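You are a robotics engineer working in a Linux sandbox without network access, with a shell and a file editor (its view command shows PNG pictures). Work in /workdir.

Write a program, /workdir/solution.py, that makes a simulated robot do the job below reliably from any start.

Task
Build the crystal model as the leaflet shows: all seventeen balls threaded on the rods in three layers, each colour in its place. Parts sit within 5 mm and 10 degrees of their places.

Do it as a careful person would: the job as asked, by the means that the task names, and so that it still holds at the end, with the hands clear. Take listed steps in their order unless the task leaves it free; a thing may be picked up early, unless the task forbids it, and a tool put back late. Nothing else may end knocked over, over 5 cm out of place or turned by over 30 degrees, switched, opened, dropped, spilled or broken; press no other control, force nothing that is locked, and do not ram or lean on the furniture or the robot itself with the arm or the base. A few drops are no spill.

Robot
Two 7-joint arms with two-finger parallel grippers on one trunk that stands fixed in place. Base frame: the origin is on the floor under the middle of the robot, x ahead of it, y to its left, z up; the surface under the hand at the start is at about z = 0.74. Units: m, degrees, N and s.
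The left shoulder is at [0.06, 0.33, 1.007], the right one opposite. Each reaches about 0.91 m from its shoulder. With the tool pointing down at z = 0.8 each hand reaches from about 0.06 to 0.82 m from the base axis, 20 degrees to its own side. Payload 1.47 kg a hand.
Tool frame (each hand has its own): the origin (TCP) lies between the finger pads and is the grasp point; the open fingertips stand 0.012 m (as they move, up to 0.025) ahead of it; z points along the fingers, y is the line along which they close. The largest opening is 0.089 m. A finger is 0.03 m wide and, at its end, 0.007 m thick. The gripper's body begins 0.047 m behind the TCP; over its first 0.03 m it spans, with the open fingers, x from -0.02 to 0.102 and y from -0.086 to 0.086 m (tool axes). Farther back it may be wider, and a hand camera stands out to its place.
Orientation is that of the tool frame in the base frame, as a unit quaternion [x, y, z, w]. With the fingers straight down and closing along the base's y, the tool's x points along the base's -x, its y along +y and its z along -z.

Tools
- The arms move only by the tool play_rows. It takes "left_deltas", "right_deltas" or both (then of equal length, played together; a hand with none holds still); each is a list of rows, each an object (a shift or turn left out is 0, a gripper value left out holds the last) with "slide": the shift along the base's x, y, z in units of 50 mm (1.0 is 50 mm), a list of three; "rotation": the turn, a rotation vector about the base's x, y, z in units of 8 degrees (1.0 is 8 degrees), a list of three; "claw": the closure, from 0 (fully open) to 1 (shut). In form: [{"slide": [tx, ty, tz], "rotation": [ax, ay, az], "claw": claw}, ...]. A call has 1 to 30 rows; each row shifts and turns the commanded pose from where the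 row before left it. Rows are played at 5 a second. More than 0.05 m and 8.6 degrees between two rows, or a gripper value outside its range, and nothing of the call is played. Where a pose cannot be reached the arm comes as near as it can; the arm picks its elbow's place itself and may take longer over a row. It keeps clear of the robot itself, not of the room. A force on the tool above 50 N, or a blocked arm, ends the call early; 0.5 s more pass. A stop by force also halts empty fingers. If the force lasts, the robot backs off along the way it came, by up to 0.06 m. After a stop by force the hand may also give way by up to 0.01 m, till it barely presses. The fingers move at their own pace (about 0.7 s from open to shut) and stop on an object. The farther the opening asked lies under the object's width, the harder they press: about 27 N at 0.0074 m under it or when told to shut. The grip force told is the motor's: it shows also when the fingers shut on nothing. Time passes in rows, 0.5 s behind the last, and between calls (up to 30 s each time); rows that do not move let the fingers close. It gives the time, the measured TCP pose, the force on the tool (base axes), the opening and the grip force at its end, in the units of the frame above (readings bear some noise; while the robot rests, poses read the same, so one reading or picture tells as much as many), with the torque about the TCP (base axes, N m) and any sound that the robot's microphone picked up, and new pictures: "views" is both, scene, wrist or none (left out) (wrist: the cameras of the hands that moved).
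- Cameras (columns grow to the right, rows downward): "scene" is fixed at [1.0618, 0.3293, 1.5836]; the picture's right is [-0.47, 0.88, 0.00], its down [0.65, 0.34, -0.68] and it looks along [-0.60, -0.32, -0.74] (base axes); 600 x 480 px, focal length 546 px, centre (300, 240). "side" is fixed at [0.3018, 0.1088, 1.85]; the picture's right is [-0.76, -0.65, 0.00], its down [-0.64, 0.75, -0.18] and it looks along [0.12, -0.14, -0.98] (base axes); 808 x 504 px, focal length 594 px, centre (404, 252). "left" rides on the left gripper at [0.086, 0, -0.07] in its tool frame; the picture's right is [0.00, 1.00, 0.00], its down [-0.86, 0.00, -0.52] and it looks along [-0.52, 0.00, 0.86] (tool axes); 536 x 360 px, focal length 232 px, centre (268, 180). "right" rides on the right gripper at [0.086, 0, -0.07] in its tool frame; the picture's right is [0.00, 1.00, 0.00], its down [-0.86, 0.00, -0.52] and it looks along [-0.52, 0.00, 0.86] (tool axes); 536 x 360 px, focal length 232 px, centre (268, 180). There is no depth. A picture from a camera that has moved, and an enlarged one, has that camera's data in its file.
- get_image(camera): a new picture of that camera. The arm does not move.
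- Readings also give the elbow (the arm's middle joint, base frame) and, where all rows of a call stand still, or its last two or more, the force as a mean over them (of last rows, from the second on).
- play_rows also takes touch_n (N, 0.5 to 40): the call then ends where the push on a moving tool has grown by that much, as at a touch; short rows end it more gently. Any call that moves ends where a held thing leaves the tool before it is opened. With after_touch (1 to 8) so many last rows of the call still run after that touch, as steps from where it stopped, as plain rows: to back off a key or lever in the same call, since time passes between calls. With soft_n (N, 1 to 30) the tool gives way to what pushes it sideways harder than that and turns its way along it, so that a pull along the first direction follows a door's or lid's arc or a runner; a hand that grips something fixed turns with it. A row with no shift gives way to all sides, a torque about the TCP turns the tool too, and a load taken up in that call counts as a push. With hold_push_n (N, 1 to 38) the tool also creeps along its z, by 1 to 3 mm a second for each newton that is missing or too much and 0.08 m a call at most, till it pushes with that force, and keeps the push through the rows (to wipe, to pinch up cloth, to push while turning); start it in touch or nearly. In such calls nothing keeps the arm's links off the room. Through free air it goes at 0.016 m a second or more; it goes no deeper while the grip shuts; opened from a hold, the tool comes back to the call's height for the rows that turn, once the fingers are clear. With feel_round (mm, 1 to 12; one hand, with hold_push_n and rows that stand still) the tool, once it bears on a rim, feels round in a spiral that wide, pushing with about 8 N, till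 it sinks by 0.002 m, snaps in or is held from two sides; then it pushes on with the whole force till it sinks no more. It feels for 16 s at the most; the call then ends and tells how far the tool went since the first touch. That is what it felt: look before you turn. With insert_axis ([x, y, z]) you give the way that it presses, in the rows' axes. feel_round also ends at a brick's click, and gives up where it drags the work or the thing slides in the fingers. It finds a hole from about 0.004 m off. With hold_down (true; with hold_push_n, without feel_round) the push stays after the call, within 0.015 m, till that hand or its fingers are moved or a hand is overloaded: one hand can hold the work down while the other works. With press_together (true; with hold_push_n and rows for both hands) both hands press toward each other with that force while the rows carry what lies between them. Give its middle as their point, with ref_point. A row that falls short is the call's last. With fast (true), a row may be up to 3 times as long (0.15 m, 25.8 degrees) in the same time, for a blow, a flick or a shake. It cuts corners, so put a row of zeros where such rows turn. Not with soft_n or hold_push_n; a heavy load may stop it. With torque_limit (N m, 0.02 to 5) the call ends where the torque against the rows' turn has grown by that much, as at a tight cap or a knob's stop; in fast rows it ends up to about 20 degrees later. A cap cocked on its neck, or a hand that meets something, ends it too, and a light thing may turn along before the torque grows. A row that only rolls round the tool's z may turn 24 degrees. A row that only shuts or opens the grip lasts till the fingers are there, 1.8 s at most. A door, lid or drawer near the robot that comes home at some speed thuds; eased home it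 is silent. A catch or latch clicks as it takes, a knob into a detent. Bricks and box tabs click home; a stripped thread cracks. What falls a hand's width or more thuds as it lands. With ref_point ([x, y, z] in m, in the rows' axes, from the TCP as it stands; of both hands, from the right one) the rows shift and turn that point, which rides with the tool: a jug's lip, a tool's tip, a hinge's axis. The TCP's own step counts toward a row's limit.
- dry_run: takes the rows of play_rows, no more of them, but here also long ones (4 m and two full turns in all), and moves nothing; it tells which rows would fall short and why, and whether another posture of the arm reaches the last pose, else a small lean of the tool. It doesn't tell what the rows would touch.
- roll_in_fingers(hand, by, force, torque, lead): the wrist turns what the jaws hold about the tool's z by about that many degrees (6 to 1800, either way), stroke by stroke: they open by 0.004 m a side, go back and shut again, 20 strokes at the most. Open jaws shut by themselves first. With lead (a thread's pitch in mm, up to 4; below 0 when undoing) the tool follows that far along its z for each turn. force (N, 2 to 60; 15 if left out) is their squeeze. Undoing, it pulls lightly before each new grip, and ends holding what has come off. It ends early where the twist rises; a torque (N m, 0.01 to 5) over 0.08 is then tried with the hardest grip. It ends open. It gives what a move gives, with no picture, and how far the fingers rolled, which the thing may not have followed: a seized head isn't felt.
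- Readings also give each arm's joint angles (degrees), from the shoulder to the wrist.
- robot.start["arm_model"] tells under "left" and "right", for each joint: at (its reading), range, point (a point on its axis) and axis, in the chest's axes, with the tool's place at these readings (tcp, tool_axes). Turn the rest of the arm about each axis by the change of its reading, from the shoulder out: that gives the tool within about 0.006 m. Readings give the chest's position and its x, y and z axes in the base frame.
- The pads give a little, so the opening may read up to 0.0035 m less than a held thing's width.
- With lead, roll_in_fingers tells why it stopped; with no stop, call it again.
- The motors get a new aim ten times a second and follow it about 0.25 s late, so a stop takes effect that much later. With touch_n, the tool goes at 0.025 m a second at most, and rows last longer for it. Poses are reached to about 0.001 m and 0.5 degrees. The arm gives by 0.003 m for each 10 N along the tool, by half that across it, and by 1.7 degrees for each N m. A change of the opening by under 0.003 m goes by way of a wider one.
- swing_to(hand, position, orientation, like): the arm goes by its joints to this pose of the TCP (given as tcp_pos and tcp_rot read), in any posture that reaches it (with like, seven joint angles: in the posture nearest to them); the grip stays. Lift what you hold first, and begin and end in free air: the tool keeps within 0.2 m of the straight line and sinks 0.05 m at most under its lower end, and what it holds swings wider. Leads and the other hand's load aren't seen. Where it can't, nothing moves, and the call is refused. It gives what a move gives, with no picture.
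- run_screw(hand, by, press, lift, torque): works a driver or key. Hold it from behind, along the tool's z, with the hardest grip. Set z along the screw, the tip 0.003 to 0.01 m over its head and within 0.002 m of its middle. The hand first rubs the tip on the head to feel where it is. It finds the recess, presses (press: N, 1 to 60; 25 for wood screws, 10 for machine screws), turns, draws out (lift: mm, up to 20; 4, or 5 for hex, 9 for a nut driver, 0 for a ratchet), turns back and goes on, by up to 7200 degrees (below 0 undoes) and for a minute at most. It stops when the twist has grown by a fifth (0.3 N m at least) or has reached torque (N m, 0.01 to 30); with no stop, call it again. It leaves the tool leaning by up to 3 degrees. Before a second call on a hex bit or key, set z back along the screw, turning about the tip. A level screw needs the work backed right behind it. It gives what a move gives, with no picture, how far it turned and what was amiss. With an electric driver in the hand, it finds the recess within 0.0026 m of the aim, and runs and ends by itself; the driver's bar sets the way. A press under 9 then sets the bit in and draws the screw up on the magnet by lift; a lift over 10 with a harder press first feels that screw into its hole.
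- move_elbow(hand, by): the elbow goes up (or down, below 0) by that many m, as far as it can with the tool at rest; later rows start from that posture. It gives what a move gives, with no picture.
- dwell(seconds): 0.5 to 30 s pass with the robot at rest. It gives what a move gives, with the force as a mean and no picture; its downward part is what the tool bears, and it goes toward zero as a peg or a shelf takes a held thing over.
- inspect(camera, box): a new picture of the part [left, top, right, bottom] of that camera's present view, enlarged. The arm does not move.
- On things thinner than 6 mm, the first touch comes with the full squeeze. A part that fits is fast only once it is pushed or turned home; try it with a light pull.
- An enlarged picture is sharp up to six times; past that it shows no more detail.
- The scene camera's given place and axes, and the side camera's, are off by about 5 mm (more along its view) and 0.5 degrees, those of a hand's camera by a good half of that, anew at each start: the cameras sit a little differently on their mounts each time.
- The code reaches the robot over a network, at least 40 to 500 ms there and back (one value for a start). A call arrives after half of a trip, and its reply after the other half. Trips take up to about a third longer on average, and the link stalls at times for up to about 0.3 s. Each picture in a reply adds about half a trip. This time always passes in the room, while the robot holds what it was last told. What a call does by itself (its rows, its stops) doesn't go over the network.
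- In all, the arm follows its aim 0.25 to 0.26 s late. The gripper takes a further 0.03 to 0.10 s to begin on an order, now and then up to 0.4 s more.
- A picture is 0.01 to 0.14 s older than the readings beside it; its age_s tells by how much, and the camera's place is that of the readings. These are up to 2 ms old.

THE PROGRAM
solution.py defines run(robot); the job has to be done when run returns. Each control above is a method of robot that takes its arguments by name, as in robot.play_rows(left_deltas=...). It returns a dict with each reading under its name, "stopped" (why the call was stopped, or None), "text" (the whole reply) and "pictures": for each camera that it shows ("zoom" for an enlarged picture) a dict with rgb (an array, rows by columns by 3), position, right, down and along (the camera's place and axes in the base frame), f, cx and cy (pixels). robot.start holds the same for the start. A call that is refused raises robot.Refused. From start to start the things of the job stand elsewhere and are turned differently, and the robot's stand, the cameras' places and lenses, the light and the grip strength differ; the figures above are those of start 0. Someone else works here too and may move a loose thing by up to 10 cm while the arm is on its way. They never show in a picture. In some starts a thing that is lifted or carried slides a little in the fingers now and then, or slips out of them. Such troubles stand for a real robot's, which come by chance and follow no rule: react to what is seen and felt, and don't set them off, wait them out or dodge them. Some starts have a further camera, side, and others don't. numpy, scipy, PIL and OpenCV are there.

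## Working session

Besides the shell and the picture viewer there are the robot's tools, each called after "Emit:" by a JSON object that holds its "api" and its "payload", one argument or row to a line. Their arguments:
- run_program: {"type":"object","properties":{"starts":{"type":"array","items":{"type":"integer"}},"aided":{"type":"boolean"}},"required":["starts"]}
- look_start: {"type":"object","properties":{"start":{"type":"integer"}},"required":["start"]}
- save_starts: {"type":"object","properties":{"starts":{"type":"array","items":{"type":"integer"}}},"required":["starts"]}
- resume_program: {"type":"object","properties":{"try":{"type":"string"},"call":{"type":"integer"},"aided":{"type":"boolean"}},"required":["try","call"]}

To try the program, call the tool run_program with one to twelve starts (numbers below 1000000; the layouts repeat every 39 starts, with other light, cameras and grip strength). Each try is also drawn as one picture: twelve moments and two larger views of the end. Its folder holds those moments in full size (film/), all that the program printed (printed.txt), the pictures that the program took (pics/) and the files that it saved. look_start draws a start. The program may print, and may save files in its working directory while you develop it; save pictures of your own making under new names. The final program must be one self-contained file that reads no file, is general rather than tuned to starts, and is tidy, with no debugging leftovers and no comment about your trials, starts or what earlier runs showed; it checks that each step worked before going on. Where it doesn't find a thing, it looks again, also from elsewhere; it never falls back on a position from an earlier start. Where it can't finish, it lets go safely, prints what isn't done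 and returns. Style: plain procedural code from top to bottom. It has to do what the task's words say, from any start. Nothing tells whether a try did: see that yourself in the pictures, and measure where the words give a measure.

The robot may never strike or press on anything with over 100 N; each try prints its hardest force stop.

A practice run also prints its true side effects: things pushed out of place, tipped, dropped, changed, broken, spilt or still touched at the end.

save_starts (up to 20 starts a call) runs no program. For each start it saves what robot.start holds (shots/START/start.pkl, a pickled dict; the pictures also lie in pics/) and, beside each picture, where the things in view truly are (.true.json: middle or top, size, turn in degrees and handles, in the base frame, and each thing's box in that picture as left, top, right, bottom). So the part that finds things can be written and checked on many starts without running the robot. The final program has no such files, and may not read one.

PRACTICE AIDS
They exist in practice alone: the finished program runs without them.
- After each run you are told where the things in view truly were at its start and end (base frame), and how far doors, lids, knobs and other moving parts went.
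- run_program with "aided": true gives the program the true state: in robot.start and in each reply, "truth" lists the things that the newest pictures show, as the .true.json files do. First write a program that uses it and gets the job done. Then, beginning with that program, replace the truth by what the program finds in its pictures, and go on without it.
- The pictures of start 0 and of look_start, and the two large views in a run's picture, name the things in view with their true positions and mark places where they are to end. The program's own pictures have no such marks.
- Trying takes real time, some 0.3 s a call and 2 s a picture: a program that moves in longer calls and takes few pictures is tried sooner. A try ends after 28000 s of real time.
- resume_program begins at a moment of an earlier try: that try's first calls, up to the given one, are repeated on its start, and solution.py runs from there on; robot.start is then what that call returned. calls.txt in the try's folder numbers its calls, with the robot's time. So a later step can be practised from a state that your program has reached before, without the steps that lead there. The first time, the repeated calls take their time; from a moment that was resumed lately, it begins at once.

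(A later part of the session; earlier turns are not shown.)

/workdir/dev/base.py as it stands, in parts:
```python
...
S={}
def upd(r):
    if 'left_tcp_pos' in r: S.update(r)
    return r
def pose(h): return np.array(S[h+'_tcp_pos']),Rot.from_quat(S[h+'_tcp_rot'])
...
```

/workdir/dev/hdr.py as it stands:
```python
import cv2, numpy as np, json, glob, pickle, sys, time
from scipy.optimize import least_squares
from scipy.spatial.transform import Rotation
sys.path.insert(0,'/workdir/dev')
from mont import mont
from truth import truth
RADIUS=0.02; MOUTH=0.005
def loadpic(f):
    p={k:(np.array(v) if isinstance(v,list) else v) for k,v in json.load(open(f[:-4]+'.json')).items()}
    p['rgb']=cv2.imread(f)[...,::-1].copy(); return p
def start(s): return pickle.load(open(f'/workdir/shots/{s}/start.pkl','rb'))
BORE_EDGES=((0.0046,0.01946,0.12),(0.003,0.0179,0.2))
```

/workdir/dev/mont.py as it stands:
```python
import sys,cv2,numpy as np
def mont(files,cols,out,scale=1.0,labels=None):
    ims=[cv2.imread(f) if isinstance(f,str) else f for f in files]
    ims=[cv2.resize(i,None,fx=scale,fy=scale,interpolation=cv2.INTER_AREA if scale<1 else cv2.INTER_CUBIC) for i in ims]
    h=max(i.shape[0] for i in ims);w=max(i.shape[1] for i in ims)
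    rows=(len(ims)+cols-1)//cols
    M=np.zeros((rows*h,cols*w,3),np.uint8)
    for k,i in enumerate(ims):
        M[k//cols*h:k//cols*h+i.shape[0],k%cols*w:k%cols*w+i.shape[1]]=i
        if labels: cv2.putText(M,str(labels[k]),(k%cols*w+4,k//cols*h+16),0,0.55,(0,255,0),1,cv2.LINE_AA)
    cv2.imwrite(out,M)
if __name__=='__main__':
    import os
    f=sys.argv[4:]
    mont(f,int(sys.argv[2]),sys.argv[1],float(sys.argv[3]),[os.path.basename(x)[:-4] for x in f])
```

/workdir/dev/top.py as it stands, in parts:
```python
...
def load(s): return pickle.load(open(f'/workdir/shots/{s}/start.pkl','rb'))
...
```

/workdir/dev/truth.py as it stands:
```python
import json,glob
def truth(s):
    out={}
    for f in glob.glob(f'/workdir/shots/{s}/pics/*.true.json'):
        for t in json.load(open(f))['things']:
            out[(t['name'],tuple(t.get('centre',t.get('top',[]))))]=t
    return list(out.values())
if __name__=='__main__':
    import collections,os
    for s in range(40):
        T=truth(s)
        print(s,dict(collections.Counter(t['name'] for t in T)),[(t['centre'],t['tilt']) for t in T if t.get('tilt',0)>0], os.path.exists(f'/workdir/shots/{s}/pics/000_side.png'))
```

```bash
cd /workdir; cat > dev/kin.py <<'E'
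import numpy as np,pickle
from scipy.spatial.transform import Rotation as Rot
def fk(model,q):
    J=model['joints']; pts=[np.array(j['point'],float) for j in J]+[np.array(model['tcp'],float)]
    ax=[np.array(j['axis'],float) for j in J]; M=np.array(model['tool_axes'],float)
    for i,j in enumerate(J):
        R=Rot.from_rotvec(ax[i]/np.linalg.norm(ax[i])*np.radians(q[i]-j['at']))
        for k in range(i+1,8): pts[k]=pts[i]+R.apply(pts[k]-pts[i])
        for k in range(i+1,7): ax[k]=R.apply(ax[k])
        M=R.apply(M)
    return np.array(pts)+[0,0,1.007],M
E
python3 - <<'E'
import sys; sys.path.insert(0,'/workdir/dev')
from hdr import *
from kin import *
np.set_printoptions(precision=3,suppress=True)
s=start(0); m=s['arm_model']; print(m['right'] if len(str(m['right']))<1500 else m['right'].keys())
print(fk(m['right'],[93,-29,-96,141,-50,15,-173])[0])
b=np.load('tmp/bases.npy')
for i in range(39):
    s=start(i); print(i,b[i],np.round(s['right_elbow'],2),np.round(s['left_elbow'],2),np.round(s['right_tcp_pos'],2),np.round(s['left_tcp_pos'],2),s['right_joint angles'][6],s['left_joint angles'][6]) if i%3==0 or b[i][1]>0.1 else None
E
grep -h " go " runs/00[4-7]*/printed.txt | sed -e 's/err mm.*\] None//' | cut -c1-140 | head -70
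```

```text
{'at': [78.17, -36.71, -46.83, 127.07, -26.25, 80.95, -137.9], 'range': [[-175.0, 175.0], [-116.0, 118.0], [-175.0, 175.0], [-3.0, 181.0], [-175.0, 175.0], [-95.0, 178.0], [-175.0, 175.0]], 'point': [[0.06, -0.33, 0.0], [0.06, -0.33, 0.0], [0.0241, -0.5014, 0.2349], [0.0675, -0.4811, 0.2564], [0.3496, -0.2725, 0.2713], [0.3496, -0.2725, 0.2713], [0.4061, -0.2216, 0.1743]], 'axis': [[0.0, 0.0, 1.0], [-0.9788, 0.2049, 0.0], [-0.1225, -0.585, 0.8017], [-0.5498, 0.7125, 0.4359], [0.7331, 0.6617, -0.157], [-0.6701, 0.7422, -0.001], [0.001, -0.0004, -1.0]], 'slides': [False, False, False, False, False, False, False], 'tcp': [0.4063, -0.2217, 0.0245], 'tool_axes': [[-1.0, 0.0004, -0.0009], [0.0004, 1.0, -0.0004], [0.001, -0.0004, -1.0]]}
left go [0.35 0.4  1.05]  [20.3, -39.7, -24.2, 134.6, -15.2, 82.6, -146.8] t 3.0 w 0.0887
right go [0.603  0.014  0.9817]  [60.9, 46.1, -52.0, 61.9, 34.6, 86.4, -163.3] t 5.5 w 0.0887
right go [ 0.582  -0.007   0.9817]  [72.7, 46.2, -68.0, 74.4, 42.2, 85.5, -80.6] t 9.3 w 0.0887
right go [0.561  0.014  0.9817]  [78.9, 54.5, -80.9, 73.9, 53.8, 92.4, 7.1] t 12.9 w 0.0887
right go [ 0.582  -0.1004  0.9661]  [69.9, 30.7, -69.3, 102.1, 61.7, 75.9, -108.2] t 16.7 w 0.0887
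right go [ 0.6811 -0.0432  0.9661]  [20.5, 66.2, -41.3, 20.7, 64.1, 113.0, -116.8] t 19.3 w 0.0887
right go [0.5257 0.0465 1.0109]  [98.7, 44.0, -77.4, 86.8, 27.1, 71.4, -126.8] t 22.1 w 0.0887
left go [0.35 0.4  1.05]  [20.3, -39.6, -24.2, 134.5, -15.0, 82.8, -146.8] t 2.1 w 0.0887
right go [ 0.4  -0.22  1.  ]  [56.5, -27.7, -32.8, 133.3, -15.5, 71.5, -58.0] t 5.2 w 0.0887
right go [ 0.399  -0.298   0.8495]  [52.8, -19.3, -48.8, 151.9, -21.4, 43.0, -68.3] t 13.8 w 0.062
right go [ 0.399  -0.298   0.7755]  [62.7, -0.9, -58.1, 155.5, -0.6, 25.1, -85.2] t 16.2 w 0.062
right go [ 0.399  -0.298   0.7755]  [62.8, -1.0, -57.7, 155.8, -2.3, 24.6, -82.7] t 18.0 w 0.062
right go [ 0.399  -0.298   0.7755]  [62.6, -1.3, -57.7, 156.0, -2.9, 24.6, -82.4] t 19.8 w 0.062
right go [ 0.399 -0.298  0.915]  [52.4, -30.5, -44.5, 146.6, -24.5, 58.4, -64.7] t 23.9 w 0.0397
right go [0.5793 0.0201 0.915 ]  [58.1, 38.8, -34.8, 77.5, 22.1, 70.7, -68.1] t 26.8 w 0.0397
right go [0.5793 0.0201 0.915 ]  [58.5, 38.0, -34.9, 78.7, 21.8, 70.3, -68.2] t 28.7 w 0.0397
right go [0.5793 0.0201 0.915 ]  [58.5, 37.7, -34.9, 79.2, 22.1, 69.7, -68.0] t 30.5 w 0.0397
right go [0.5793 0.0201 0.895 ] err mm [ 0.1 -0.8 10.9] deg [ 0.32 -0.32 -0.32] stopped in row 6 (right hand): the force on the tool changed
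right go [0.5793 0.0201 0.955 ]  [58.1, 37.0, -35.9, 73.7, 21.3, 76.0, -67.6] t 36.4 w 0.052
right go [ 0.375  -0.208   0.8495]  [64.6, -21.0, -44.7, 153.0, -21.0, 44.1, -52.9] t 39.4 w 0.062
right go [ 0.375  -0.208   0.7755]  [73.6, -0.4, -53.0, 155.7, -0.5, 24.7, -69.0] t 41.8 w 0.062
right go [ 0.375  -0.208   0.7755]  [73.5, -1.1, -52.8, 156.0, -1.9, 24.7, -67.2] t 43.6 w 0.062
right go [ 0.375  -0.208   0.7755]  [73.3, -1.7, -52.9, 156.1, -3.0, 24.9, -67.0] t 45.5 w 0.062
right go [ 0.375 -0.208  0.915]  [64.5, -28.8, -40.9, 147.0, -22.2, 57.5, -50.4] t 49.1 w 0.0396
right go [ 0.5813 -0.0209  0.915 ]  [61.2, 35.0, -41.1, 86.0, 24.1, 68.3, -73.9] t 51.2 w 0.0396
right go [ 0.5813 -0.0209  0.915 ]  [61.1, 35.2, -40.9, 85.5, 24.2, 68.3, -73.4] t 53.0 w 0.0396
right go [ 0.5813 -0.0209  0.915 ]  [61.2, 35.3, -40.9, 85.6, 24.0, 68.0, -73.6] t 54.8 w 0.0396
right go [ 0.5813 -0.0209  0.895 ] err mm [ 0.2  0.4 11.6] deg [ 0.   -0.16  0.16] stopped in row 4 (right hand): the force on the tool chan
right go [ 0.5813 -0.0209  0.955 ]  [60.2, 33.0, -40.6, 81.7, 21.7, 73.1, -72.2] t 60.5 w 0.0517
right go [ 0.39   -0.099   0.8495]  [80.9, -1.7, -45.9, 139.9, -1.6, 41.5, -53.7] t 62.8 w 0.0616
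right go [ 0.39   -0.099   0.7755]  [77.5, 11.9, -40.8, 142.2, 15.9, 29.8, -66.5] t 65.4 w 0.0616
right go [ 0.39   -0.099   0.7755]  [77.2, 11.8, -40.7, 142.8, 16.1, 29.1, -67.0] t 67.2 w 0.0616
right go [ 0.39   -0.099   0.7755]  [77.0, 12.2, -40.4, 142.5, 16.5, 29.1, -67.2] t 69.0 w 0.0616
right go [ 0.39  -0.099  0.915]  [81.5, -13.2, -44.8, 135.7, -11.6, 54.4, -45.7] t 72.5 w 0.0391
right go [0.5438 0.0016 0.915 ] err mm [ 2.8  0.1 -2.1] deg [ 0.08  0.4  -0.4 ] stopped in row 5 (right hand): the held thing left the tool;
right go [0.5438 0.0016 0.915 ]  [68.5, 31.8, -43.3, 91.5, 23.1, 66.2, -70.0] t 76.6 w 0.0
right go [0.5438 0.0016 0.915 ]  [68.5, 31.7, -43.3, 91.4, 23.1, 66.4, -70.0] t 78.4 w 0.0
right go [0.5438 0.0016 0.895 ]  [68.0, 32.4, -42.1, 93.7, 24.3, 62.9, -70.8] t 80.6 w 0.0
right go [0.5438 0.0016 0.955 ]  [67.3, 29.4, -42.6, 87.2, 20.6, 71.5, -68.2] t 84.6 w 0.0514
right go [0.331  0.018  0.8495]  [92.7, 6.2, -40.6, 132.6, 6.0, 42.8, -42.1] t 86.8 w 0.062
right go [0.331  0.018  0.7755]  [91.2, 18.5, -37.8, 135.2, 21.5, 31.7, -53.8] t 89.4 w 0.062
right go [0.331  0.018  0.7755]  [91.4, 18.3, -38.1, 134.2, 20.7, 32.9, -53.1] t 91.2 w 0.062
right go [0.331  0.018  0.7755]  [91.2, 18.5, -38.0, 134.2, 21.0, 32.6, -52.9] t 93.1 w 0.062
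right go [0.331 0.018 0.915]  [95.1, -3.0, -42.6, 127.9, -2.5, 54.1, -36.1] t 97.0 w 0.0394
right go [ 6.183e-01 -4.000e-04  9.150e-01]  [55.2, 45.1, -40.4, 70.3, 28.4, 74.6, -74.2] t 99.3 w 0.0394
right go [ 6.183e-01 -4.000e-04  9.150e-01]  [55.4, 45.2, -40.3, 69.5, 28.2, 75.0, -73.5] t 101.1 w 0.0394
right go [ 6.183e-01 -4.000e-04  9.150e-01]  [55.4, 44.8, -40.2, 70.2, 28.6, 74.5, -73.4] t 102.9 w 0.0394
right go [ 6.183e-01 -4.000e-04  8.950e-01] err mm [ 1.1  3.4 12.6] deg [ 0.   -0.16  0.16] stopped in row 5 (right hand): the force on the 
right go [ 6.183e-01 -4.000e-04  9.550e-01]  [53.0, 44.1, -39.3, 63.4, 26.4, 81.1, -72.0] t 108.8 w 0.0521
right go [ 0.668  -0.296   0.8575]  [35.4, 40.8, -42.8, 88.6, 30.1, 62.6, -104.3] t 111.6 w 0.062
right go [ 0.668  -0.296   0.7835]  [33.5, 47.3, -39.2, 90.2, 34.7, 55.1, -106.8] t 114.8 w 0.062
right go [ 0.668  -0.296   0.7835]  [34.0, 47.2, -39.2, 91.1, 34.4, 54.3, -107.1] t 117.3 w 0.062
right go [ 0.668  -0.296   0.7835]  [33.7, 47.0, -39.1, 91.1, 34.7, 54.7, -107.0] t 119.1 w 0.0616
right go [ 0.668 -0.296  0.915]  [35.6, 37.1, -44.5, 84.8, 26.9, 69.2, -102.8] t 122.7 w 0.0396
right go [0.6148 0.0441 0.915 ]  [53.6, 50.8, -37.6, 58.7, 28.7, 78.6, -68.5] t 125.2 w 0.039
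right go [0.6148 0.0441 0.915 ]  [54.5, 49.6, -37.8, 60.6, 28.4, 78.1, -68.6] t 127.1 w 0.039
right go [0.6148 0.0441 0.915 ]  [54.3, 49.7, -37.8, 59.9, 28.4, 78.8, -68.0] t 128.9 w 0.039
right go [0.6148 0.0441 0.895 ] err mm [-2.2  0.1 11.1] deg [-0.08  0.24  0.16] stopped in row 6 (right hand): the force on the tool changed
right go [0.6148 0.0441 0.955 ]  [51.6, 49.3, -36.4, 53.4, 26.9, 84.1, -67.1] t 135.3 w 0.0518
right go [ 0.519  -0.149   0.8575]  [68.6, 17.0, -49.1, 121.9, 17.6, 47.9, -80.9] t 137.8 w 0.0623
right go [ 0.519  -0.149   0.7835]  [60.4, 27.8, -40.2, 121.1, 27.8, 40.6, -88.0] t 140.2 w 0.0623
right go [ 0.519  -0.149   0.7835]  [60.7, 27.6, -40.0, 121.7, 27.7, 40.1, -88.2] t 142.0 w 0.0623
right go [ 0.519  -0.149   0.7835]  [62.3, 27.9, -41.6, 121.7, 28.1, 40.3, -87.7] t 143.8 w 0.0623
right go [ 0.519 -0.149  0.915]  [71.0, 11.6, -52.2, 116.5, 11.1, 56.9, -77.0] t 147.7 w 0.0396
right go [0.5556 0.0201 0.915 ]  [64.8, 35.6, -40.0, 85.1, 24.1, 68.0, -69.1] t 149.4 w 0.0396
right go [0.5556 0.0201 0.915 ]  [65.4, 35.2, -40.4, 85.3, 23.4, 68.2, -68.3] t 151.2 w 0.0396
right go [0.5556 0.0201 0.915 ]  [65.1, 35.1, -40.1, 85.4, 23.8, 68.1, -69.0] t 153.0 w 0.0396
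right go [0.5556 0.0201 0.895 ]  [66.0, 36.8, -41.1, 86.7, 25.4, 66.0, -69.9] t 155.2 w 0.0396
right go [0.5556 0.0201 0.955 ]  [65.5, 33.5, -41.3, 81.1, 22.2, 73.8, -67.6] t 159.0 w 0.0519
left go [0.35 0.45 1.05]  [17.9, -38.2, -29.7, 132.3, -17.5, 82.5, -153.9] t 2.3 w 0.0887Traceback (most recent call last):
  File "<stdin>", line 6, in <module>
  File "/workdir/dev/kin.py", line 4, in fk
    J=model['joints']; pts=[np.array(j['point'],float) for j in J]+[np.array(model['tcp'],float)]
      ~~~~~^^^^^^^^^^
KeyError: 'joints'
```

```bash
cd /workdir; cat > dev/kin.py <<'E'
import numpy as np,pickle
from scipy.spatial.transform import Rotation as Rot
def fk(model,q):
    pts=np.array(model['point']+[model['tcp']],float); ax=np.array(model['axis'],float); M=np.array(model['tool_axes'],float)
    for i in range(7):
        R=Rot.from_rotvec(ax[i]/np.linalg.norm(ax[i])*np.radians(q[i]-model['at'][i]))
        pts[i+1:]=pts[i]+R.apply(pts[i+1:]-pts[i])
        ax=R.apply(ax); M=R.apply(M)
    return pts+[0,0,1.007],M
E
python3 - <<'E'
import sys; sys.path.insert(0,'/workdir/dev')
from hdr import *
from kin import *
np.set_printoptions(precision=3,suppress=True)
s=start(0); m=s['arm_model']
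for q in ([93,-29,-96,141,-50,15,-173],[62.7, -0.9, -58.1, 155.5, -0.6, 25.1, -85.2],[33.5, 47.3, -39.2, 90.2, 34.7, 55.1, -106.8],[78.9, 54.5, -80.9, 73.9, 53.8, 92.4, 7.1]): print(fk(m['right'],q)[0][[2,3,4,6,7]].ravel())
b=np.load('tmp/bases.npy')
for i in range(39):
    s=start(i); print(i,b[i],np.round(s['right_elbow'],2),np.round(s['left_elbow'],2),np.round(s['right_tcp_pos'],2),np.round(s['left_tcp_pos'],2),s['right_joint angles'][6],s['left_joint angles'][6]) if i%4==0 or b[i][1]>0.1 else None
E
cat runs/007_start0/printed.txt | cut -c1-330
```

```text
[ 0.067 -0.472  1.263  0.12  -0.474  1.261  0.39  -0.379  1.057  0.485
 -0.318  1.01   0.552 -0.284  0.88 ]
[ 0.058 -0.334  1.3    0.11  -0.33   1.3    0.324 -0.309  1.023  0.4
 -0.301  0.926  0.399 -0.3    0.776]
[ 0.24  -0.211  1.206  0.281 -0.224  1.176  0.597 -0.274  1.032  0.67
 -0.296  0.935  0.67  -0.295  0.786]
[ 0.106 -0.096  1.177  0.158 -0.101  1.17   0.488  0.004  1.229  0.563
  0.013  1.132  0.562  0.014  0.982]
0 [0.57  0.018] [ 0.07 -0.48  1.26] [0.06 0.35 1.3 ] [ 0.41 -0.22  1.03] [0.44 0.16 1.01] -137.9 -152.4
4 [ 0.618 -0.03 ] [ 0.05 -0.39  1.3 ] [-0.01  0.4   1.29] [ 0.37 -0.11  1.09] [0.39 0.25 1.06] -138.5 -158.0
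8 [0.564 0.022] [ 0.05 -0.34  1.3 ] [0.08 0.43 1.29] [ 0.39 -0.07  1.07] [0.46 0.25 1.02] -141.2 -151.8
12 [ 0.57  -0.028] [ 0.09 -0.43  1.28] [0.05 0.35 1.31] [ 0.43 -0.18  1.06] [0.44 0.16 1.03] -139.2 -152.4
16 [ 0.616 -0.026] [ 0.08 -0.45  1.28] [0.03 0.37 1.3 ] [ 0.42 -0.2   1.09] [0.42 0.2  1.05] -139.6 -155.1
20 [0.618 0.024] [ 0.07 -0.35  1.31] [0.09 0.48 1.26] [ 0.44 -0.13  1.04] [0.46 0.27 1.02] -148.9 -145.8
24 [0.622 0.068] [ 0.16 -0.29  1.28] [0.1  0.24 1.28] [ 0.5  -0.03  1.01] [0.46 0.46 1.07] -141.9 144.5
28 [0.572 0.018] [ 0.05 -0.39  1.3 ] [0.09 0.42 1.29] [ 0.37 -0.12  1.08] [0.47 0.24 0.99] -138.5 -151.0
31 [0.572 0.12 ] [ 0.05 -0.34  1.3 ] [0.07 0.52 1.24] [ 0.38 -0.07  1.08] [0.39 0.25 1.09] -141.2 -134.1
32 [ 0.572 -0.078] [ 0.06 -0.49  1.26] [0.06 0.34 1.31] [ 0.4  -0.24  1.07] [0.44 0.14 1.05] -138.8 -151.6
33 [0.57  0.122] [ 0.14 -0.27  1.29] [0.06 0.28 1.3 ] [0.46 0.   1.04] [0.44 0.46 1.02] -139.4 152.2
36 [0.572 0.07 ] [ 0.04 -0.36  1.3 ] [0.05 0.36 1.31] [ 0.38 -0.1   1.08] [0.46 0.27 1.02] -141.4 -165.8
left go [0.35 0.45 1.05] err mm [ 2.1 -0.3 -3.1] deg [-0.47 -0.01  0.02] None [17.9, -38.2, -29.7, 132.3, -17.5, 82.5, -153.9] t 2.3 w 0.0887
right go [0.45 0.02 1.  ] err mm [-3.9  1.6  0.2] deg [-0.52  0.17 -0.02] None [88.1, 4.0, -42.0, 110.7, -11.7, 58.9, -118.2] t 4.4 w 0.0887
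right go [ 0.55 -0.3   0.92] err mm [ 5.7 -1.9  0.3] deg [-0.08 -0.23  0.06] None [68.9, 23.2, -59.9, 112.3, -10.9, 61.4, -74.1] t 8.9 w 0.0887
right go [ 0.56 -0.2   1.  ] err mm [-1.3  0.7 -1.5] deg [-0.18  0.18 -0.04] None [48.8, 8.8, -49.2, 108.3, 38.9, 71.0, -104.8] t 12.5 w 0.0887
right go [ 0.5  -0.26  0.86] err mm [ 0.9 -1.5 -1.1] deg [0.02 0.01 0.34] None [46.1, -4.5, -37.8, 147.8, -63.0, 18.1, -94.6] t 17.2 w 0.0887
right go [ 0.62 -0.36  0.9 ] err mm [-69.6  70.8 -23.8] deg [ -1.12  -0.14 -51.95] stopped in row 8 (right hand): the arm was blocked (forearm on something outside); the commanded pose is now the measured one [92.9, -29.1, -96.4, 141.0, -49.5, 15.4, -173.2] t 22.1 w 0.0887
right go [0.42 0.   0.92] err mm [ 119.6 -265.3  -40. ] deg [ -1.94  -0.6  -47.54] stopped in row 3 (right hand): the arm was blocked (forearm on something outside); the commanded pose is now the measured one [91.9, -30.3, -92.6, 142.2, -50.6, 17.1, -174.2] t 25.5 w 0.0887
right go [ 0.58 -0.1   0.9 ] err mm [ -38.7 -147.3  -19.5] deg [ -2.18  -1.16 -55.29] stopped in row 2 (right hand): the arm was blocked (forearm on something outside); the commanded pose is now the measured one [95.5, -31.4, -93.6, 141.0, -52.9, 18.4, -172.7] t 28.9 w 0.0887
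```

```bash
cd /workdir; ls runs/007_start0/film; cat runs/007_start0/calls.txt | cut -c1-250 | sed -n 18,34p
```

```text
00_0s.png
01_5s.png
02_5s.png
03_13s.png
04_13s.png
05_18s.png
06_18s.png
07_24s.png
08_24s.png
09_29s.png
10_29s.png
11_30s.png
18 23.0 s play_rows
19 23.2 s get_image
20 23.5 s inspect
21 25.5 s play_rows
22 26.4 s play_rows
23 26.6 s get_image
24 28.9 s play_rows
25 29.8 s play_rows
26 30.0 s get_image
27 30.3 s inspect
```

View /workdir/runs/007_start0/film.png

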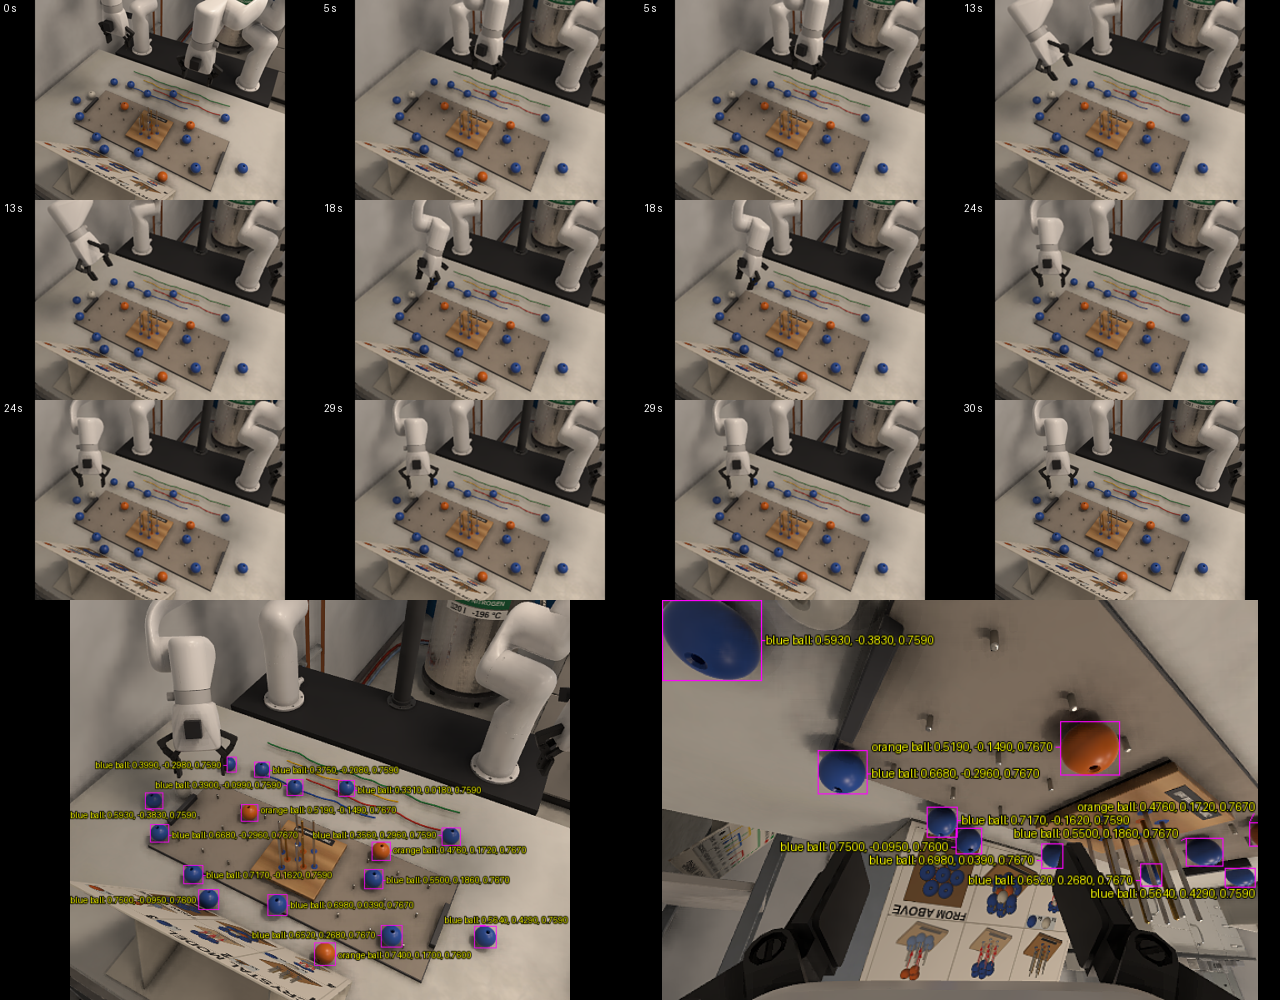

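```bash
cd /workdir; cat dev/base.py > solution.py; cat >> solution.py <<'E'
def run(robot):
    upd(robot.start); h='right'; Y={'right':0.0,'left':0.0}
    def show(t): print(t,'tcp',np.round(S[h+'_tcp_pos'],3),'elbow',np.round(S[h+'_elbow'],3),S[h+'_joint angles'],S['time'],S['stopped'])
    def mv(p,yaw,n=8):
        p0,_=pose(h); d=(np.array(p)-p0)/n/0.05; w=(yaw-Y[h])/n/8; Y[h]=yaw
        upd(robot.play_rows(**{h+'_deltas':[{'slide':list(d),'rotation':[0,0,w]}]*n})); show('mv')
    show('start')
    r=robot.dry_run(right_deltas=[{'slide':[1,0,0]}]*3); print({k:v for k,v in r.items()})
    r=robot.dry_run(right_deltas=[{'slide':[4,0,0]}]*3); print({k:v for k,v in r.items()})
    mv([0.5,-0.1,0.95],-60)
    r=upd(robot.move_elbow(hand=h,by=0.2)); show('elbow'); print(r['text'][:200])
    mv([0.5,-0.25,0.88],-120)
    mv([0.42,-0.28,0.86],-180)
    mv([0.35,-0.28,0.85],-180)
    mv([0.30,-0.28,0.84],-120)
    r=upd(robot.move_elbow(hand=h,by=0.2)); show('elbow'); print(r['text'][:200])
    mv([0.30,-0.28,0.84],-180)
    mv([0.30,-0.28,0.84],-240)
    mv([0.45,-0.1,0.93],-180)
    mv([0.58,0.12,0.93],-140)
    mv([0.45,-0.1,0.93],-140)
    mv([0.33,-0.1,0.84],-140)
    mv([0.33,-0.3,0.84],-140)
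    mv([0.55,-0.3,0.88],-180)
    mv([0.55,-0.3,0.88],-240)
    mv([0.55,-0.33,0.88],-270)
    r=upd(robot.play_rows(right_deltas=[{'slide':[0,-0.2,0]}]*14,touch_n=3)); show('wall')
    mv([0.55,-0.3,0.88],-270)
E
```

```text
(no output)
```

Emit:
{"api": "run_program", "payload": {
  "starts": [31,33]
}}

```text
start 31: the program ran to its end; ended at 42 s after 21 calls; force stops 0; side effects: none; picture: runs/008_start31/film.png
truly, at the start (base frame, m): blue ball middle [0.427, -0.238, 0.759], turned -11.0 degrees; blue ball middle [0.438, 0.169, 0.759], turned -137.0 degrees; blue ball middle [0.693, -0.176, 0.767], turned 19.0 degrees; blue ball middle [0.352, 0.412, 0.76], turned 39.0 degrees; blue ball middle [0.384, 0.25, 0.759], turned -114.0 degrees; blue ball middle [0.743, 0.089, 0.759], turned 58.0 degrees; blue ball middle [0.69, 0.009, 0.767], turned -170.0 degrees; orange ball middle [0.472, -0.162, 0.767], turned -139.0 degrees; orange ball middle [0.591, 0.539, 0.759], turned -108.0 degrees; orange ball middle [0.784, 0.45, 0.759], turned -147.0 degrees; blue ball middle [0.372, 0.076, 0.759], turned -73.0 degrees; blue ball middle [0.507, 0.302, 0.767], turned 75.0 degrees; blue ball middle [0.358, -0.03, 0.759], turned 107.0 degrees; blue ball middle [0.437, 0.319, 0.759], turned -18.0 degrees; blue ball middle [0.451, 0.499, 0.759], turned 11.0 degrees; blue ball middle [0.487, 0.236, 0.767], turned 5.0 degrees
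truly, at the end (base frame, m): blue ball middle [0.427, -0.238, 0.759], turned -11.0 degrees; blue ball middle [0.438, 0.169, 0.759], turned -137.0 degrees; blue ball middle [0.693, -0.176, 0.767], turned 19.0 degrees; blue ball middle [0.352, 0.412, 0.76], turned 39.0 degrees; blue ball middle [0.384, 0.25, 0.759], turned -114.0 degrees; blue ball middle [0.743, 0.089, 0.759], turned 58.0 degrees; blue ball middle [0.69, 0.009, 0.767], turned -170.0 degrees; orange ball middle [0.472, -0.162, 0.767], turned -139.0 degrees; orange ball middle [0.591, 0.539, 0.759], turned -108.0 degrees; orange ball middle [0.784, 0.45, 0.759], turned -147.0 degrees; blue ball middle [0.372, 0.076, 0.759], turned -73.0 degrees; blue ball middle [0.507, 0.302, 0.767], turned 75.0 degrees; blue ball middle [0.358, -0.03, 0.759], turned 107.0 degrees; blue ball middle [0.437, 0.319, 0.759], turned -18.0 degrees; blue ball middle [0.451, 0.499, 0.759], turned 11.0 degrees; blue ball middle [0.487, 0.236, 0.767], turned 5.0 degrees
 -0.2, -0.5]
left_moment: [0.01, -0.04, -0.03]
left_gripper_width: 0.0889
left_grasp_force:
mv tcp [ 0.501 -0.248  0.881] elbow [ 0.124 -0.316  1.299] [24.5, 2.4, -14.3, 129.4, 1.1, 48.2, -50.5] 5.4 None
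mv tcp [ 0.419 -0.281  0.861] elbow [ 0.056 -0.341  1.302] [19.8, -11.0, -12.0, 147.7, -3.5, 43.3, 10.7] 7.6 None
mv tcp [ 0.35  -0.28   0.849] elbow [-1.000e-03 -3.650e-01  1.297e+00] [21.3, -23.9, -12.4, 161.0, -7.5, 42.8, 15.5] 9.8 None
mv tcp [ 0.334 -0.279  0.843] elbow [-0.016 -0.362  1.292] [18.4, -26.1, -8.1, 163.8, -6.2, 43.0, -1.0] 12.7 stopped in row 4 (right hand): the arm was blocked (forearm on something outside); the commanded pose is now the measured one
elbow tcp [ 0.334 -0.279  0.843] elbow [-0.016 -0.362  1.292] [18.4, -26.1, -8.2, 163.8, -6.2, 43.0, -0.9] 13.6 None
time: 13.6
left_tcp_pos: [0.3877, 0.2524, 1.0904]
left_tcp_rot: [-0.001, 1.0, 0.0, 0.001]
left_ft_force: [0.1, 0.2, 0.0]
left_moment: [0.01, 0.01, -0.01]
left_gripper_width: 0.0889
left_grasp_force: 0
mv tcp [ 0.299 -0.28   0.84 ] elbow [-0.063 -0.345  1.277] [7.8, -34.8, 4.6, 170.1, 4.0, 45.5, 52.0] 15.8 None
mv tcp [ 0.3   -0.28   0.839] elbow [-0.072 -0.302  1.275] [-3.3, -35.8, 17.4, 170.2, 15.4, 45.7, 103.5] 17.9 None
mv tcp [ 0.45  -0.101  0.93 ] elbow [ 0.102 -0.303  1.301] [5.8, -0.4, 24.3, 123.4, 0.9, 57.8, 72.9] 20.1 None
mv tcp [0.579 0.121 0.929] elbow [ 0.278 -0.172  1.132] [31.1, 55.8, 25.3, 41.9, -20.2, 86.4, 51.2] 22.4 None
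mv tcp [ 0.453 -0.1    0.931] elbow [ 0.105 -0.304  1.3  ] [1.6, 0.1, 28.8, 122.7, -0.1, 58.1, 33.9] 24.7 None
mv tcp [ 0.329 -0.099  0.839] elbow [ 0.048 -0.302  1.304] [8.1, -10.6, 33.1, 149.8, 9.1, 40.4, 37.2] 26.9 None
mv tcp [ 0.331 -0.301  0.841] elbow [-0.027 -0.315  1.29 ] [-4.1, -27.4, 11.6, 165.0, 7.5, 43.1, 4.2] 29.1 None
mv tcp [ 0.549 -0.298  0.88 ] elbow [ 0.166 -0.334  1.283] [-10.3, 10.8, 14.4, 118.9, -2.9, 51.7, 49.2] 31.3 None
mv tcp [ 0.551 -0.301  0.881] elbow [ 0.161 -0.333  1.286] [-4.9, 10.3, 8.3, 119.4, -0.9, 50.6, 107.2] 33.5 None
mv tcp [ 0.551 -0.33   0.88 ] elbow [ 0.163 -0.333  1.288] [-4.4, 9.8, 4.1, 120.2, 0.3, 49.8, 133.0] 35.6 None
wall tcp [ 0.55  -0.412  0.88 ] elbow [ 0.166 -0.35   1.285] [-9.8, 11.0, 0.0, 118.6, 1.1, 50.2, 123.0] 39.8 stopped in row 9 (right hand): the force on the tool changed by as much as was asked; the commanded pose now lies on the row's line, as far along as the tool got
mv tcp [ 0.552 -0.299  0.881] elbow [ 0.163 -0.327  1.285] [-1.3, 10.0, 4.7, 119.7, 0.0, 50.0, 136.8] 42.0 None

start 33: the program ran to its end; ended at 50 s after 21 calls; force stops 0; side effects: pressed on wallx- with the arm or base; picture: runs/008_start33/film.png
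truly, at the start (base frame, m): blue ball middle [0.535, -0.25, 0.759], turned -45.0 degrees; blue ball middle [0.498, 0.435, 0.767], turned 40.0 degrees; blue ball middle [0.695, 0.262, 0.767], turned -119.0 degrees; blue ball middle [0.389, 0.396, 0.759], turned -47.0 degrees; blue ball middle [0.551, 0.327, 0.767], turned -159.0 degrees; blue ball middle [0.743, 0.108, 0.76], turned 13.0 degrees; blue ball middle [0.689, 0.638, 0.759], turned 69.0 degrees; orange ball middle [0.632, -0.025, 0.767], turned -5.0 degrees; orange ball middle [0.566, 0.524, 0.759], turned 57.0 degrees; orange ball middle [0.62, 0.389, 0.767], turned -11.0 degrees; blue ball middle [0.42, -0.179, 0.759], turned 71.0 degrees; blue ball middle [0.626, -0.161, 0.767], turned -45.0 degrees; blue ball middle [0.535, -0.16, 0.767], turned 161.0 degrees; blue ball middle [0.426, 0.299, 0.759], turned 99.0 degrees; blue ball middle [0.416, 0.066, 0.759], turned 138.0 degrees; blue ball middle [0.768, 0.376, 0.759], turned -170.0 degrees
truly, at the end (base frame, m): blue ball middle [0.535, -0.25, 0.759], turned -45.0 degrees; blue ball middle [0.498, 0.435, 0.767], turned 40.0 degrees; blue ball middle [0.695, 0.262, 0.767], turned -119.0 degrees; blue ball middle [0.389, 0.396, 0.759], turned -47.0 degrees; blue ball middle [0.551, 0.327, 0.767], turned -159.0 degrees; blue ball middle [0.743, 0.108, 0.76], turned 13.0 degrees; blue ball middle [0.689, 0.638, 0.759], turned 69.0 degrees; orange ball middle [0.632, -0.025, 0.767], turned -5.0 degrees; orange ball middle [0.566, 0.524, 0.759], turned 57.0 degrees; orange ball middle [0.62, 0.389, 0.767], turned -11.0 degrees; blue ball middle [0.42, -0.179, 0.759], turned 71.0 degrees; blue ball middle [0.626, -0.161, 0.767], turned -45.0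 degrees; blue ball middle [0.535, -0.16, 0.767], turned 161.0 degrees; blue ball middle [0.426, 0.299, 0.759], turned 99.0 degrees; blue ball middle [0.416, 0.066, 0.759], turned 138.0 degrees; blue ball middle [0.768, 0.376, 0.759], turned -170.0 degrees
rce: [0.0, -0.6, 0.6]
left_moment: [0.0, 0.02, -0.03]
left_gripper_width: 0.089
left_grasp_force: 0.0
le
mv tcp [ 0.5   -0.251  0.882] elbow [ 0.121 -0.32   1.298] [16.4, 2.1, -6.3, 129.5, 0.4, 48.3, -50.0] 6.6 None
mv tcp [ 0.42  -0.278  0.859] elbow [ 0.056 -0.335  1.303] [12.6, -10.7, -4.5, 148.0, -1.3, 42.5, 9.3] 9.0 None
mv tcp [ 0.351 -0.282  0.851] elbow [-0.01  -0.348  1.293] [12.4, -24.2, -3.2, 161.3, -2.1, 42.7, 10.9] 11.4 None
mv tcp [ 0.316 -0.283  0.839] elbow [-0.037 -0.365  1.287] [15.7, -30.2, -5.6, 167.6, -5.4, 43.3, -24.0] 16.1 stopped in row 7 (right hand): the arm was blocked (forearm on something outside); the commanded pose is now the measured one
elbow tcp [ 0.316 -0.283  0.839] elbow [-0.037 -0.365  1.287] [15.8, -30.2, -5.6, 167.6, -5.5, 43.3, -24.0] 17.2 None
time: 17.2
left_tcp_pos: [0.4439, 0.462, 1.0211]
left_tcp_rot: [-0.001, 1.0, 0.0, 0.0]
left_ft_force: [-0.1, 0.1, 0.0]
left_moment: [-0.03, 0.03, 0.0]
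left_gripper_width: 0.089
left_grasp_force: 0.1
l
mv tcp [ 0.3   -0.28   0.839] elbow [-0.064 -0.334  1.279] [5.7, -34.2, 7.1, 169.8, 5.7, 45.4, 28.8] 19.7 None
mv tcp [ 0.3  -0.28  0.84] elbow [-0.07  -0.304  1.276] [-5.0, -36.2, 19.1, 169.9, 16.8, 46.4, 79.9] 22.1 None
mv tcp [ 0.45  -0.099  0.93 ] elbow [ 0.106 -0.303  1.299] [3.7, 0.1, 26.7, 122.9, 0.5, 58.2, 51.2] 24.5 None
mv tcp [0.58  0.119 0.929] elbow [ 0.28  -0.173  1.134] [30.1, 55.1, 26.9, 43.5, -22.0, 85.9, 29.6] 27.8 None
mv tcp [ 0.451 -0.099  0.932] elbow [ 0.104 -0.302  1.299] [-0.6, -0.2, 31.3, 122.9, -0.4, 58.2, 12.1] 31.0 None
mv tcp [ 0.33  -0.099  0.839] elbow [ 0.047 -0.299  1.302] [5.9, -10.6, 35.4, 149.5, 9.0, 40.5, 15.0] 33.4 None
mv tcp [ 0.33  -0.301  0.842] elbow [-0.032 -0.308  1.29 ] [-5.6, -28.2, 13.7, 165.3, 8.5, 43.2, -18.6] 35.8 None
mv tcp [ 0.548 -0.301  0.878] elbow [ 0.167 -0.339  1.286] [-12.5, 11.0, 16.6, 119.1, -3.9, 51.6, 27.0] 39.0 None
mv tcp [ 0.551 -0.299  0.88 ] elbow [ 0.166 -0.335  1.288] [-6.9, 10.7, 10.6, 118.9, -1.0, 51.2, 85.1] 41.4 None
mv tcp [ 0.55  -0.33   0.879] elbow [ 0.159 -0.336  1.286] [-6.5, 9.7, 6.3, 120.3, 0.3, 50.0, 110.6] 43.8 None
wall tcp [ 0.548 -0.393  0.879] elbow [ 0.164 -0.346  1.285] [-10.7, 10.3, 3.0, 119.5, 0.8, 50.3, 102.9] 47.6 stopped in row 7 (right hand): the force on the tool changed by as much as was asked; the commanded pose now lies on the row's line, as far along as the tool got
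mv tcp [ 0.552 -0.3    0.88 ] elbow [ 0.164 -0.331  1.287] [-3.6, 10.2, 6.9, 119.6, 0.0, 50.2, 114.1] 50.0 None
```

```bash
cd /workdir; head -c 2500 runs/008_start31/printed.txt; echo; ls -l --time-style=full-iso runs/008_start31 runs/008_start33; ps aux | head -30
```

```text
start tcp [ 0.385 -0.073  1.078] elbow [ 0.052 -0.343  1.303] [40.9, -12.5, -2.2, 112.0, -0.5, 80.6, -141.2] 0.0 None
{'stopped': None, 'text': 'every row is in reach', 'every row is in reach': '', 'pictures': {}}
{'stopped': None, 'text': 'right hand would fall short: row 2, 3 (row 2: the arm is stretched; short by 0.135 m and 0.0 degrees; no clear posture reaches the last pose from here)', 'right hand would fall short': 'row 2, 3 (row 2: the arm is stretched; short by 0.135 m and 0.0 degrees; no clear posture reaches the last pose from here)', 'pictures': {}}
mv tcp [ 0.5   -0.101  0.95 ] elbow [ 0.133 -0.29   1.293] [32.9, 6.0, -5.7, 112.6, 0.8, 61.6, -92.9] 2.4 None
elbow tcp [ 0.5   -0.101  0.95 ] elbow [ 0.133 -0.287  1.293] [32.9, 5.9, -5.7, 112.8, 0.7, 61.4, -92.9] 3.2 None
time: 3.2
left_tcp_pos: [0.3877, 0.2524, 1.0904]
left_tcp_rot: [-0.001, 1.0, 0.0, 0.001]
left_ft_force: [0.3, -0.2, -0.5]
left_moment: [0.01, -0.04, -0.03]
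left_gripper_width: 0.0889
left_grasp_force:
mv tcp [ 0.501 -0.248  0.881] elbow [ 0.124 -0.316  1.299] [24.5, 2.4, -14.3, 129.4, 1.1, 48.2, -50.5] 5.4 None
mv tcp [ 0.419 -0.281  0.861] elbow [ 0.056 -0.341  1.302] [19.8, -11.0, -12.0, 147.7, -3.5, 43.3, 10.7] 7.6 None
mv tcp [ 0.35  -0.28   0.849] elbow [-1.000e-03 -3.650e-01  1.297e+00] [21.3, -23.9, -12.4, 161.0, -7.5, 42.8, 15.5] 9.8 None
mv tcp [ 0.334 -0.279  0.843] elbow [-0.016 -0.362  1.292] [18.4, -26.1, -8.1, 163.8, -6.2, 43.0, -1.0] 12.7 stopped in row 4 (right hand): the arm was blocked (forearm on something outside); the commanded pose is now the measured one
elbow tcp [ 0.334 -0.279  0.843] elbow [-0.016 -0.362  1.292] [18.4, -26.1, -8.2, 163.8, -6.2, 43.0, -0.9] 13.6 None
time: 13.6
left_tcp_pos: [0.3877, 0.2524, 1.0904]
left_tcp_rot: [-0.001, 1.0, 0.0, 0.001]
left_ft_force: [0.1, 0.2, 0.0]
left_moment: [0.01, 0.01, -0.01]
left_gripper_width: 0.0889
left_grasp_force: 0
mv tcp [ 0.299 -0.28   0.84 ] elbow [-0.063 -0.345  1.277] [7.8, -34.8, 4.6, 170.1, 4.0, 45.5, 52.0] 15.8 None
mv tcp [ 0.3   -0.28   0.839] elbow [-0.072 -0.302  1.275] [-3.3, -35.8, 17.4, 170.2, 15.4, 45.7, 103.5] 17.9 None
mv tcp [ 0.45  -0.101  0.93 ] elbow [ 0.102 -0.303  1.301] [5.8, -0.4, 24.3, 123.4, 0.9, 57.8, 72.9] 20.1 None
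mv tcp [0.579 0.121 0.929] elbow [ 0.278 -0.172  1.132] [31.1, 55.8, 25.3, 41.9, -20.2, 86.4, 51.2] 22.4 None
mv tcp [ 0.453 -0.1    0.931] elbow [ 0.105 -0.304  1.3  ] [1.6, 0.1, 28.8, 122.7, -0.1, 58.1, 33.9] 24.7 None
mv tcp [ 0.329 -0.099  0.839] elbow [ 0.048
runs/008_start31:
total 1104
-rw-r--r-- 1 agent agent     402 1970-01-01 00:00:00.000000000 +0000 calls.txt
drwxr-xr-x 2 agent agent    4096 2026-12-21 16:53:19.743711938 +0000 film
-rw-r--r-- 1 agent agent 1108464 1970-01-01 00:00:00.000000000 +0000 film.png
drwxr-xr-x 2 agent agent    4096 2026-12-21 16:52:17.618929624 +0000 pics
-rw-r--r-- 1 agent agent    3402 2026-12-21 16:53:09.767711938 +0000 printed.txt
-rw-r--r-- 1 agent agent    3526 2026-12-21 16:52:16.707923937 +0000 solution.py

runs/008_start33:
total 1104
-rw-r--r-- 1 agent agent     403 1970-01-01 00:00:00.000000000 +0000 calls.txt
drwxr-xr-x 2 agent agent    4096 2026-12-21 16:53:26.503711938 +0000 film
-rw-r--r-- 1 agent agent 1106407 1970-01-01 00:00:00.000000000 +0000 film.png
drwxr-xr-x 2 agent agent    4096 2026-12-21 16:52:16.879711938 +0000 pics
-rw-r--r-- 1 agent agent    3389 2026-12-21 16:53:16.327711938 +0000 printed.txt
-rw-r--r-- 1 agent agent    3526 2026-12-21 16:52:15.919352929 +0000 solution.py
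USER       PID %CPU %MEM    VSZ   RSS TTY      STAT START   TIME COMMAND
root         1  0.2  0.2  61916 11088 ?        S<Ll 15:54   0:09 /process_api --firecracker-init --addr 0.0.0.0:2024 --max-ws-buffer-size 32768 --block-local-connections --log-vsock-port 5002 --control-vsock-port 5001 --listen-vsock-port 2024 --tcp-readiness-only --auth-required
root         2  0.0  0.0      0     0 ?        S    15:54   0:00 [kthreadd]
root         3  0.0  0.0      0     0 ?        S    15:54   0:00 [pool_workqueue_release]
root         4  0.0  0.0      0     0 ?        I<   15:54   0:00 [kworker/R-rcu_gp]
root         5  0.0  0.0      0     0 ?        I<   15:54   0:00 [kworker/R-sync_wq]
root         6  0.0  0.0      0     0 ?        I<   15:54   0:00 [kworker/R-kvfree_rcu_reclaim]
root         7  0.0  0.0      0     0 ?        I<   15:54   0:00 [kworker/R-slub_flushwq]
root         8  0.0  0.0      0     0 ?        I<   15:54   0:00 [kworker/R-netns]
root        10  0.0  0.0      0     0 ?        I<   15:54   0:00 [kworker/0:0H-events_highpri]
root        12  0.0  0.0      0     0 ?        I    15:54   0:00 [kworker/u8:0-events_unbound]
root        13  0.0  0.0      0     0 ?        I<   15:54   0:00 [kworker/R-mm_percpu_wq]
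root        14  0.0  0.0      0     0 ?        S    15:54   0:00 [ksoftirqd/0]
root        15  0.0  0.0      0     0 ?        I    15:54   0:00 [rcu_preempt]
root        16  0.0  0.0      0     0 ?        S    15:54   0:00 [rcu_exp_par_gp_kthread_worker/0]
root        17  0.0  0.0      0     0 ?        S    15:54   0:00 [rcu_exp_gp_kthread_worker]
root        18  0.0  0.0      0     0 ?        S    15:54   0:00 [migration/0]
root        19  0.0  0.0      0     0 ?        I<   15:54   0:00 [kworker/R-vmap_drain]
root        20  0.0  0.0      0     0 ?        I<   15:54   0:00 [kworker/R-vmap_drain_helpers]
root        21  0.0  0.0      0     0 ?        S    15:54   0:00 [cpuhp/0]
root        22  0.0  0.0      0     0 ?        S    15:54   0:00 [cpuhp/1]
root        23  0.0  0.0      0     0 ?        S    15:54   0:00 [migration/1]
root        24  0.0  0.0      0     0 ?        S    15:54   0:00 [ksoftirqd/1]
root        26  0.0  0.0      0     0 ?        I<   15:54   0:00 [kworker/1:0H-kblockd]
root        27  0.0  0.0      0     0 ?        S    15:54   0:00 [kdevtmpfs]
root        28  0.0  0.0      0     0 ?        I<   15:54   0:00 [kworker/R-inet_frag_wq]
root        29  0.0  0.0      0     0 ?        I    15:54   0:00 [rcu_tasks_kthread]
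root        30  0.0  0.0      0     0 ?        I    15:54   0:00 [rcu_tasks_rude_kthread]
root        31  0.0  0.0      0     0 ?        I    15:54   0:00 [rcu_tasks_trace_kthread]
root        32  0.0  0.0      0     0 ?        I<   15:54   0:00 [kworker/R-cgroup_pidlist_destroy]
```

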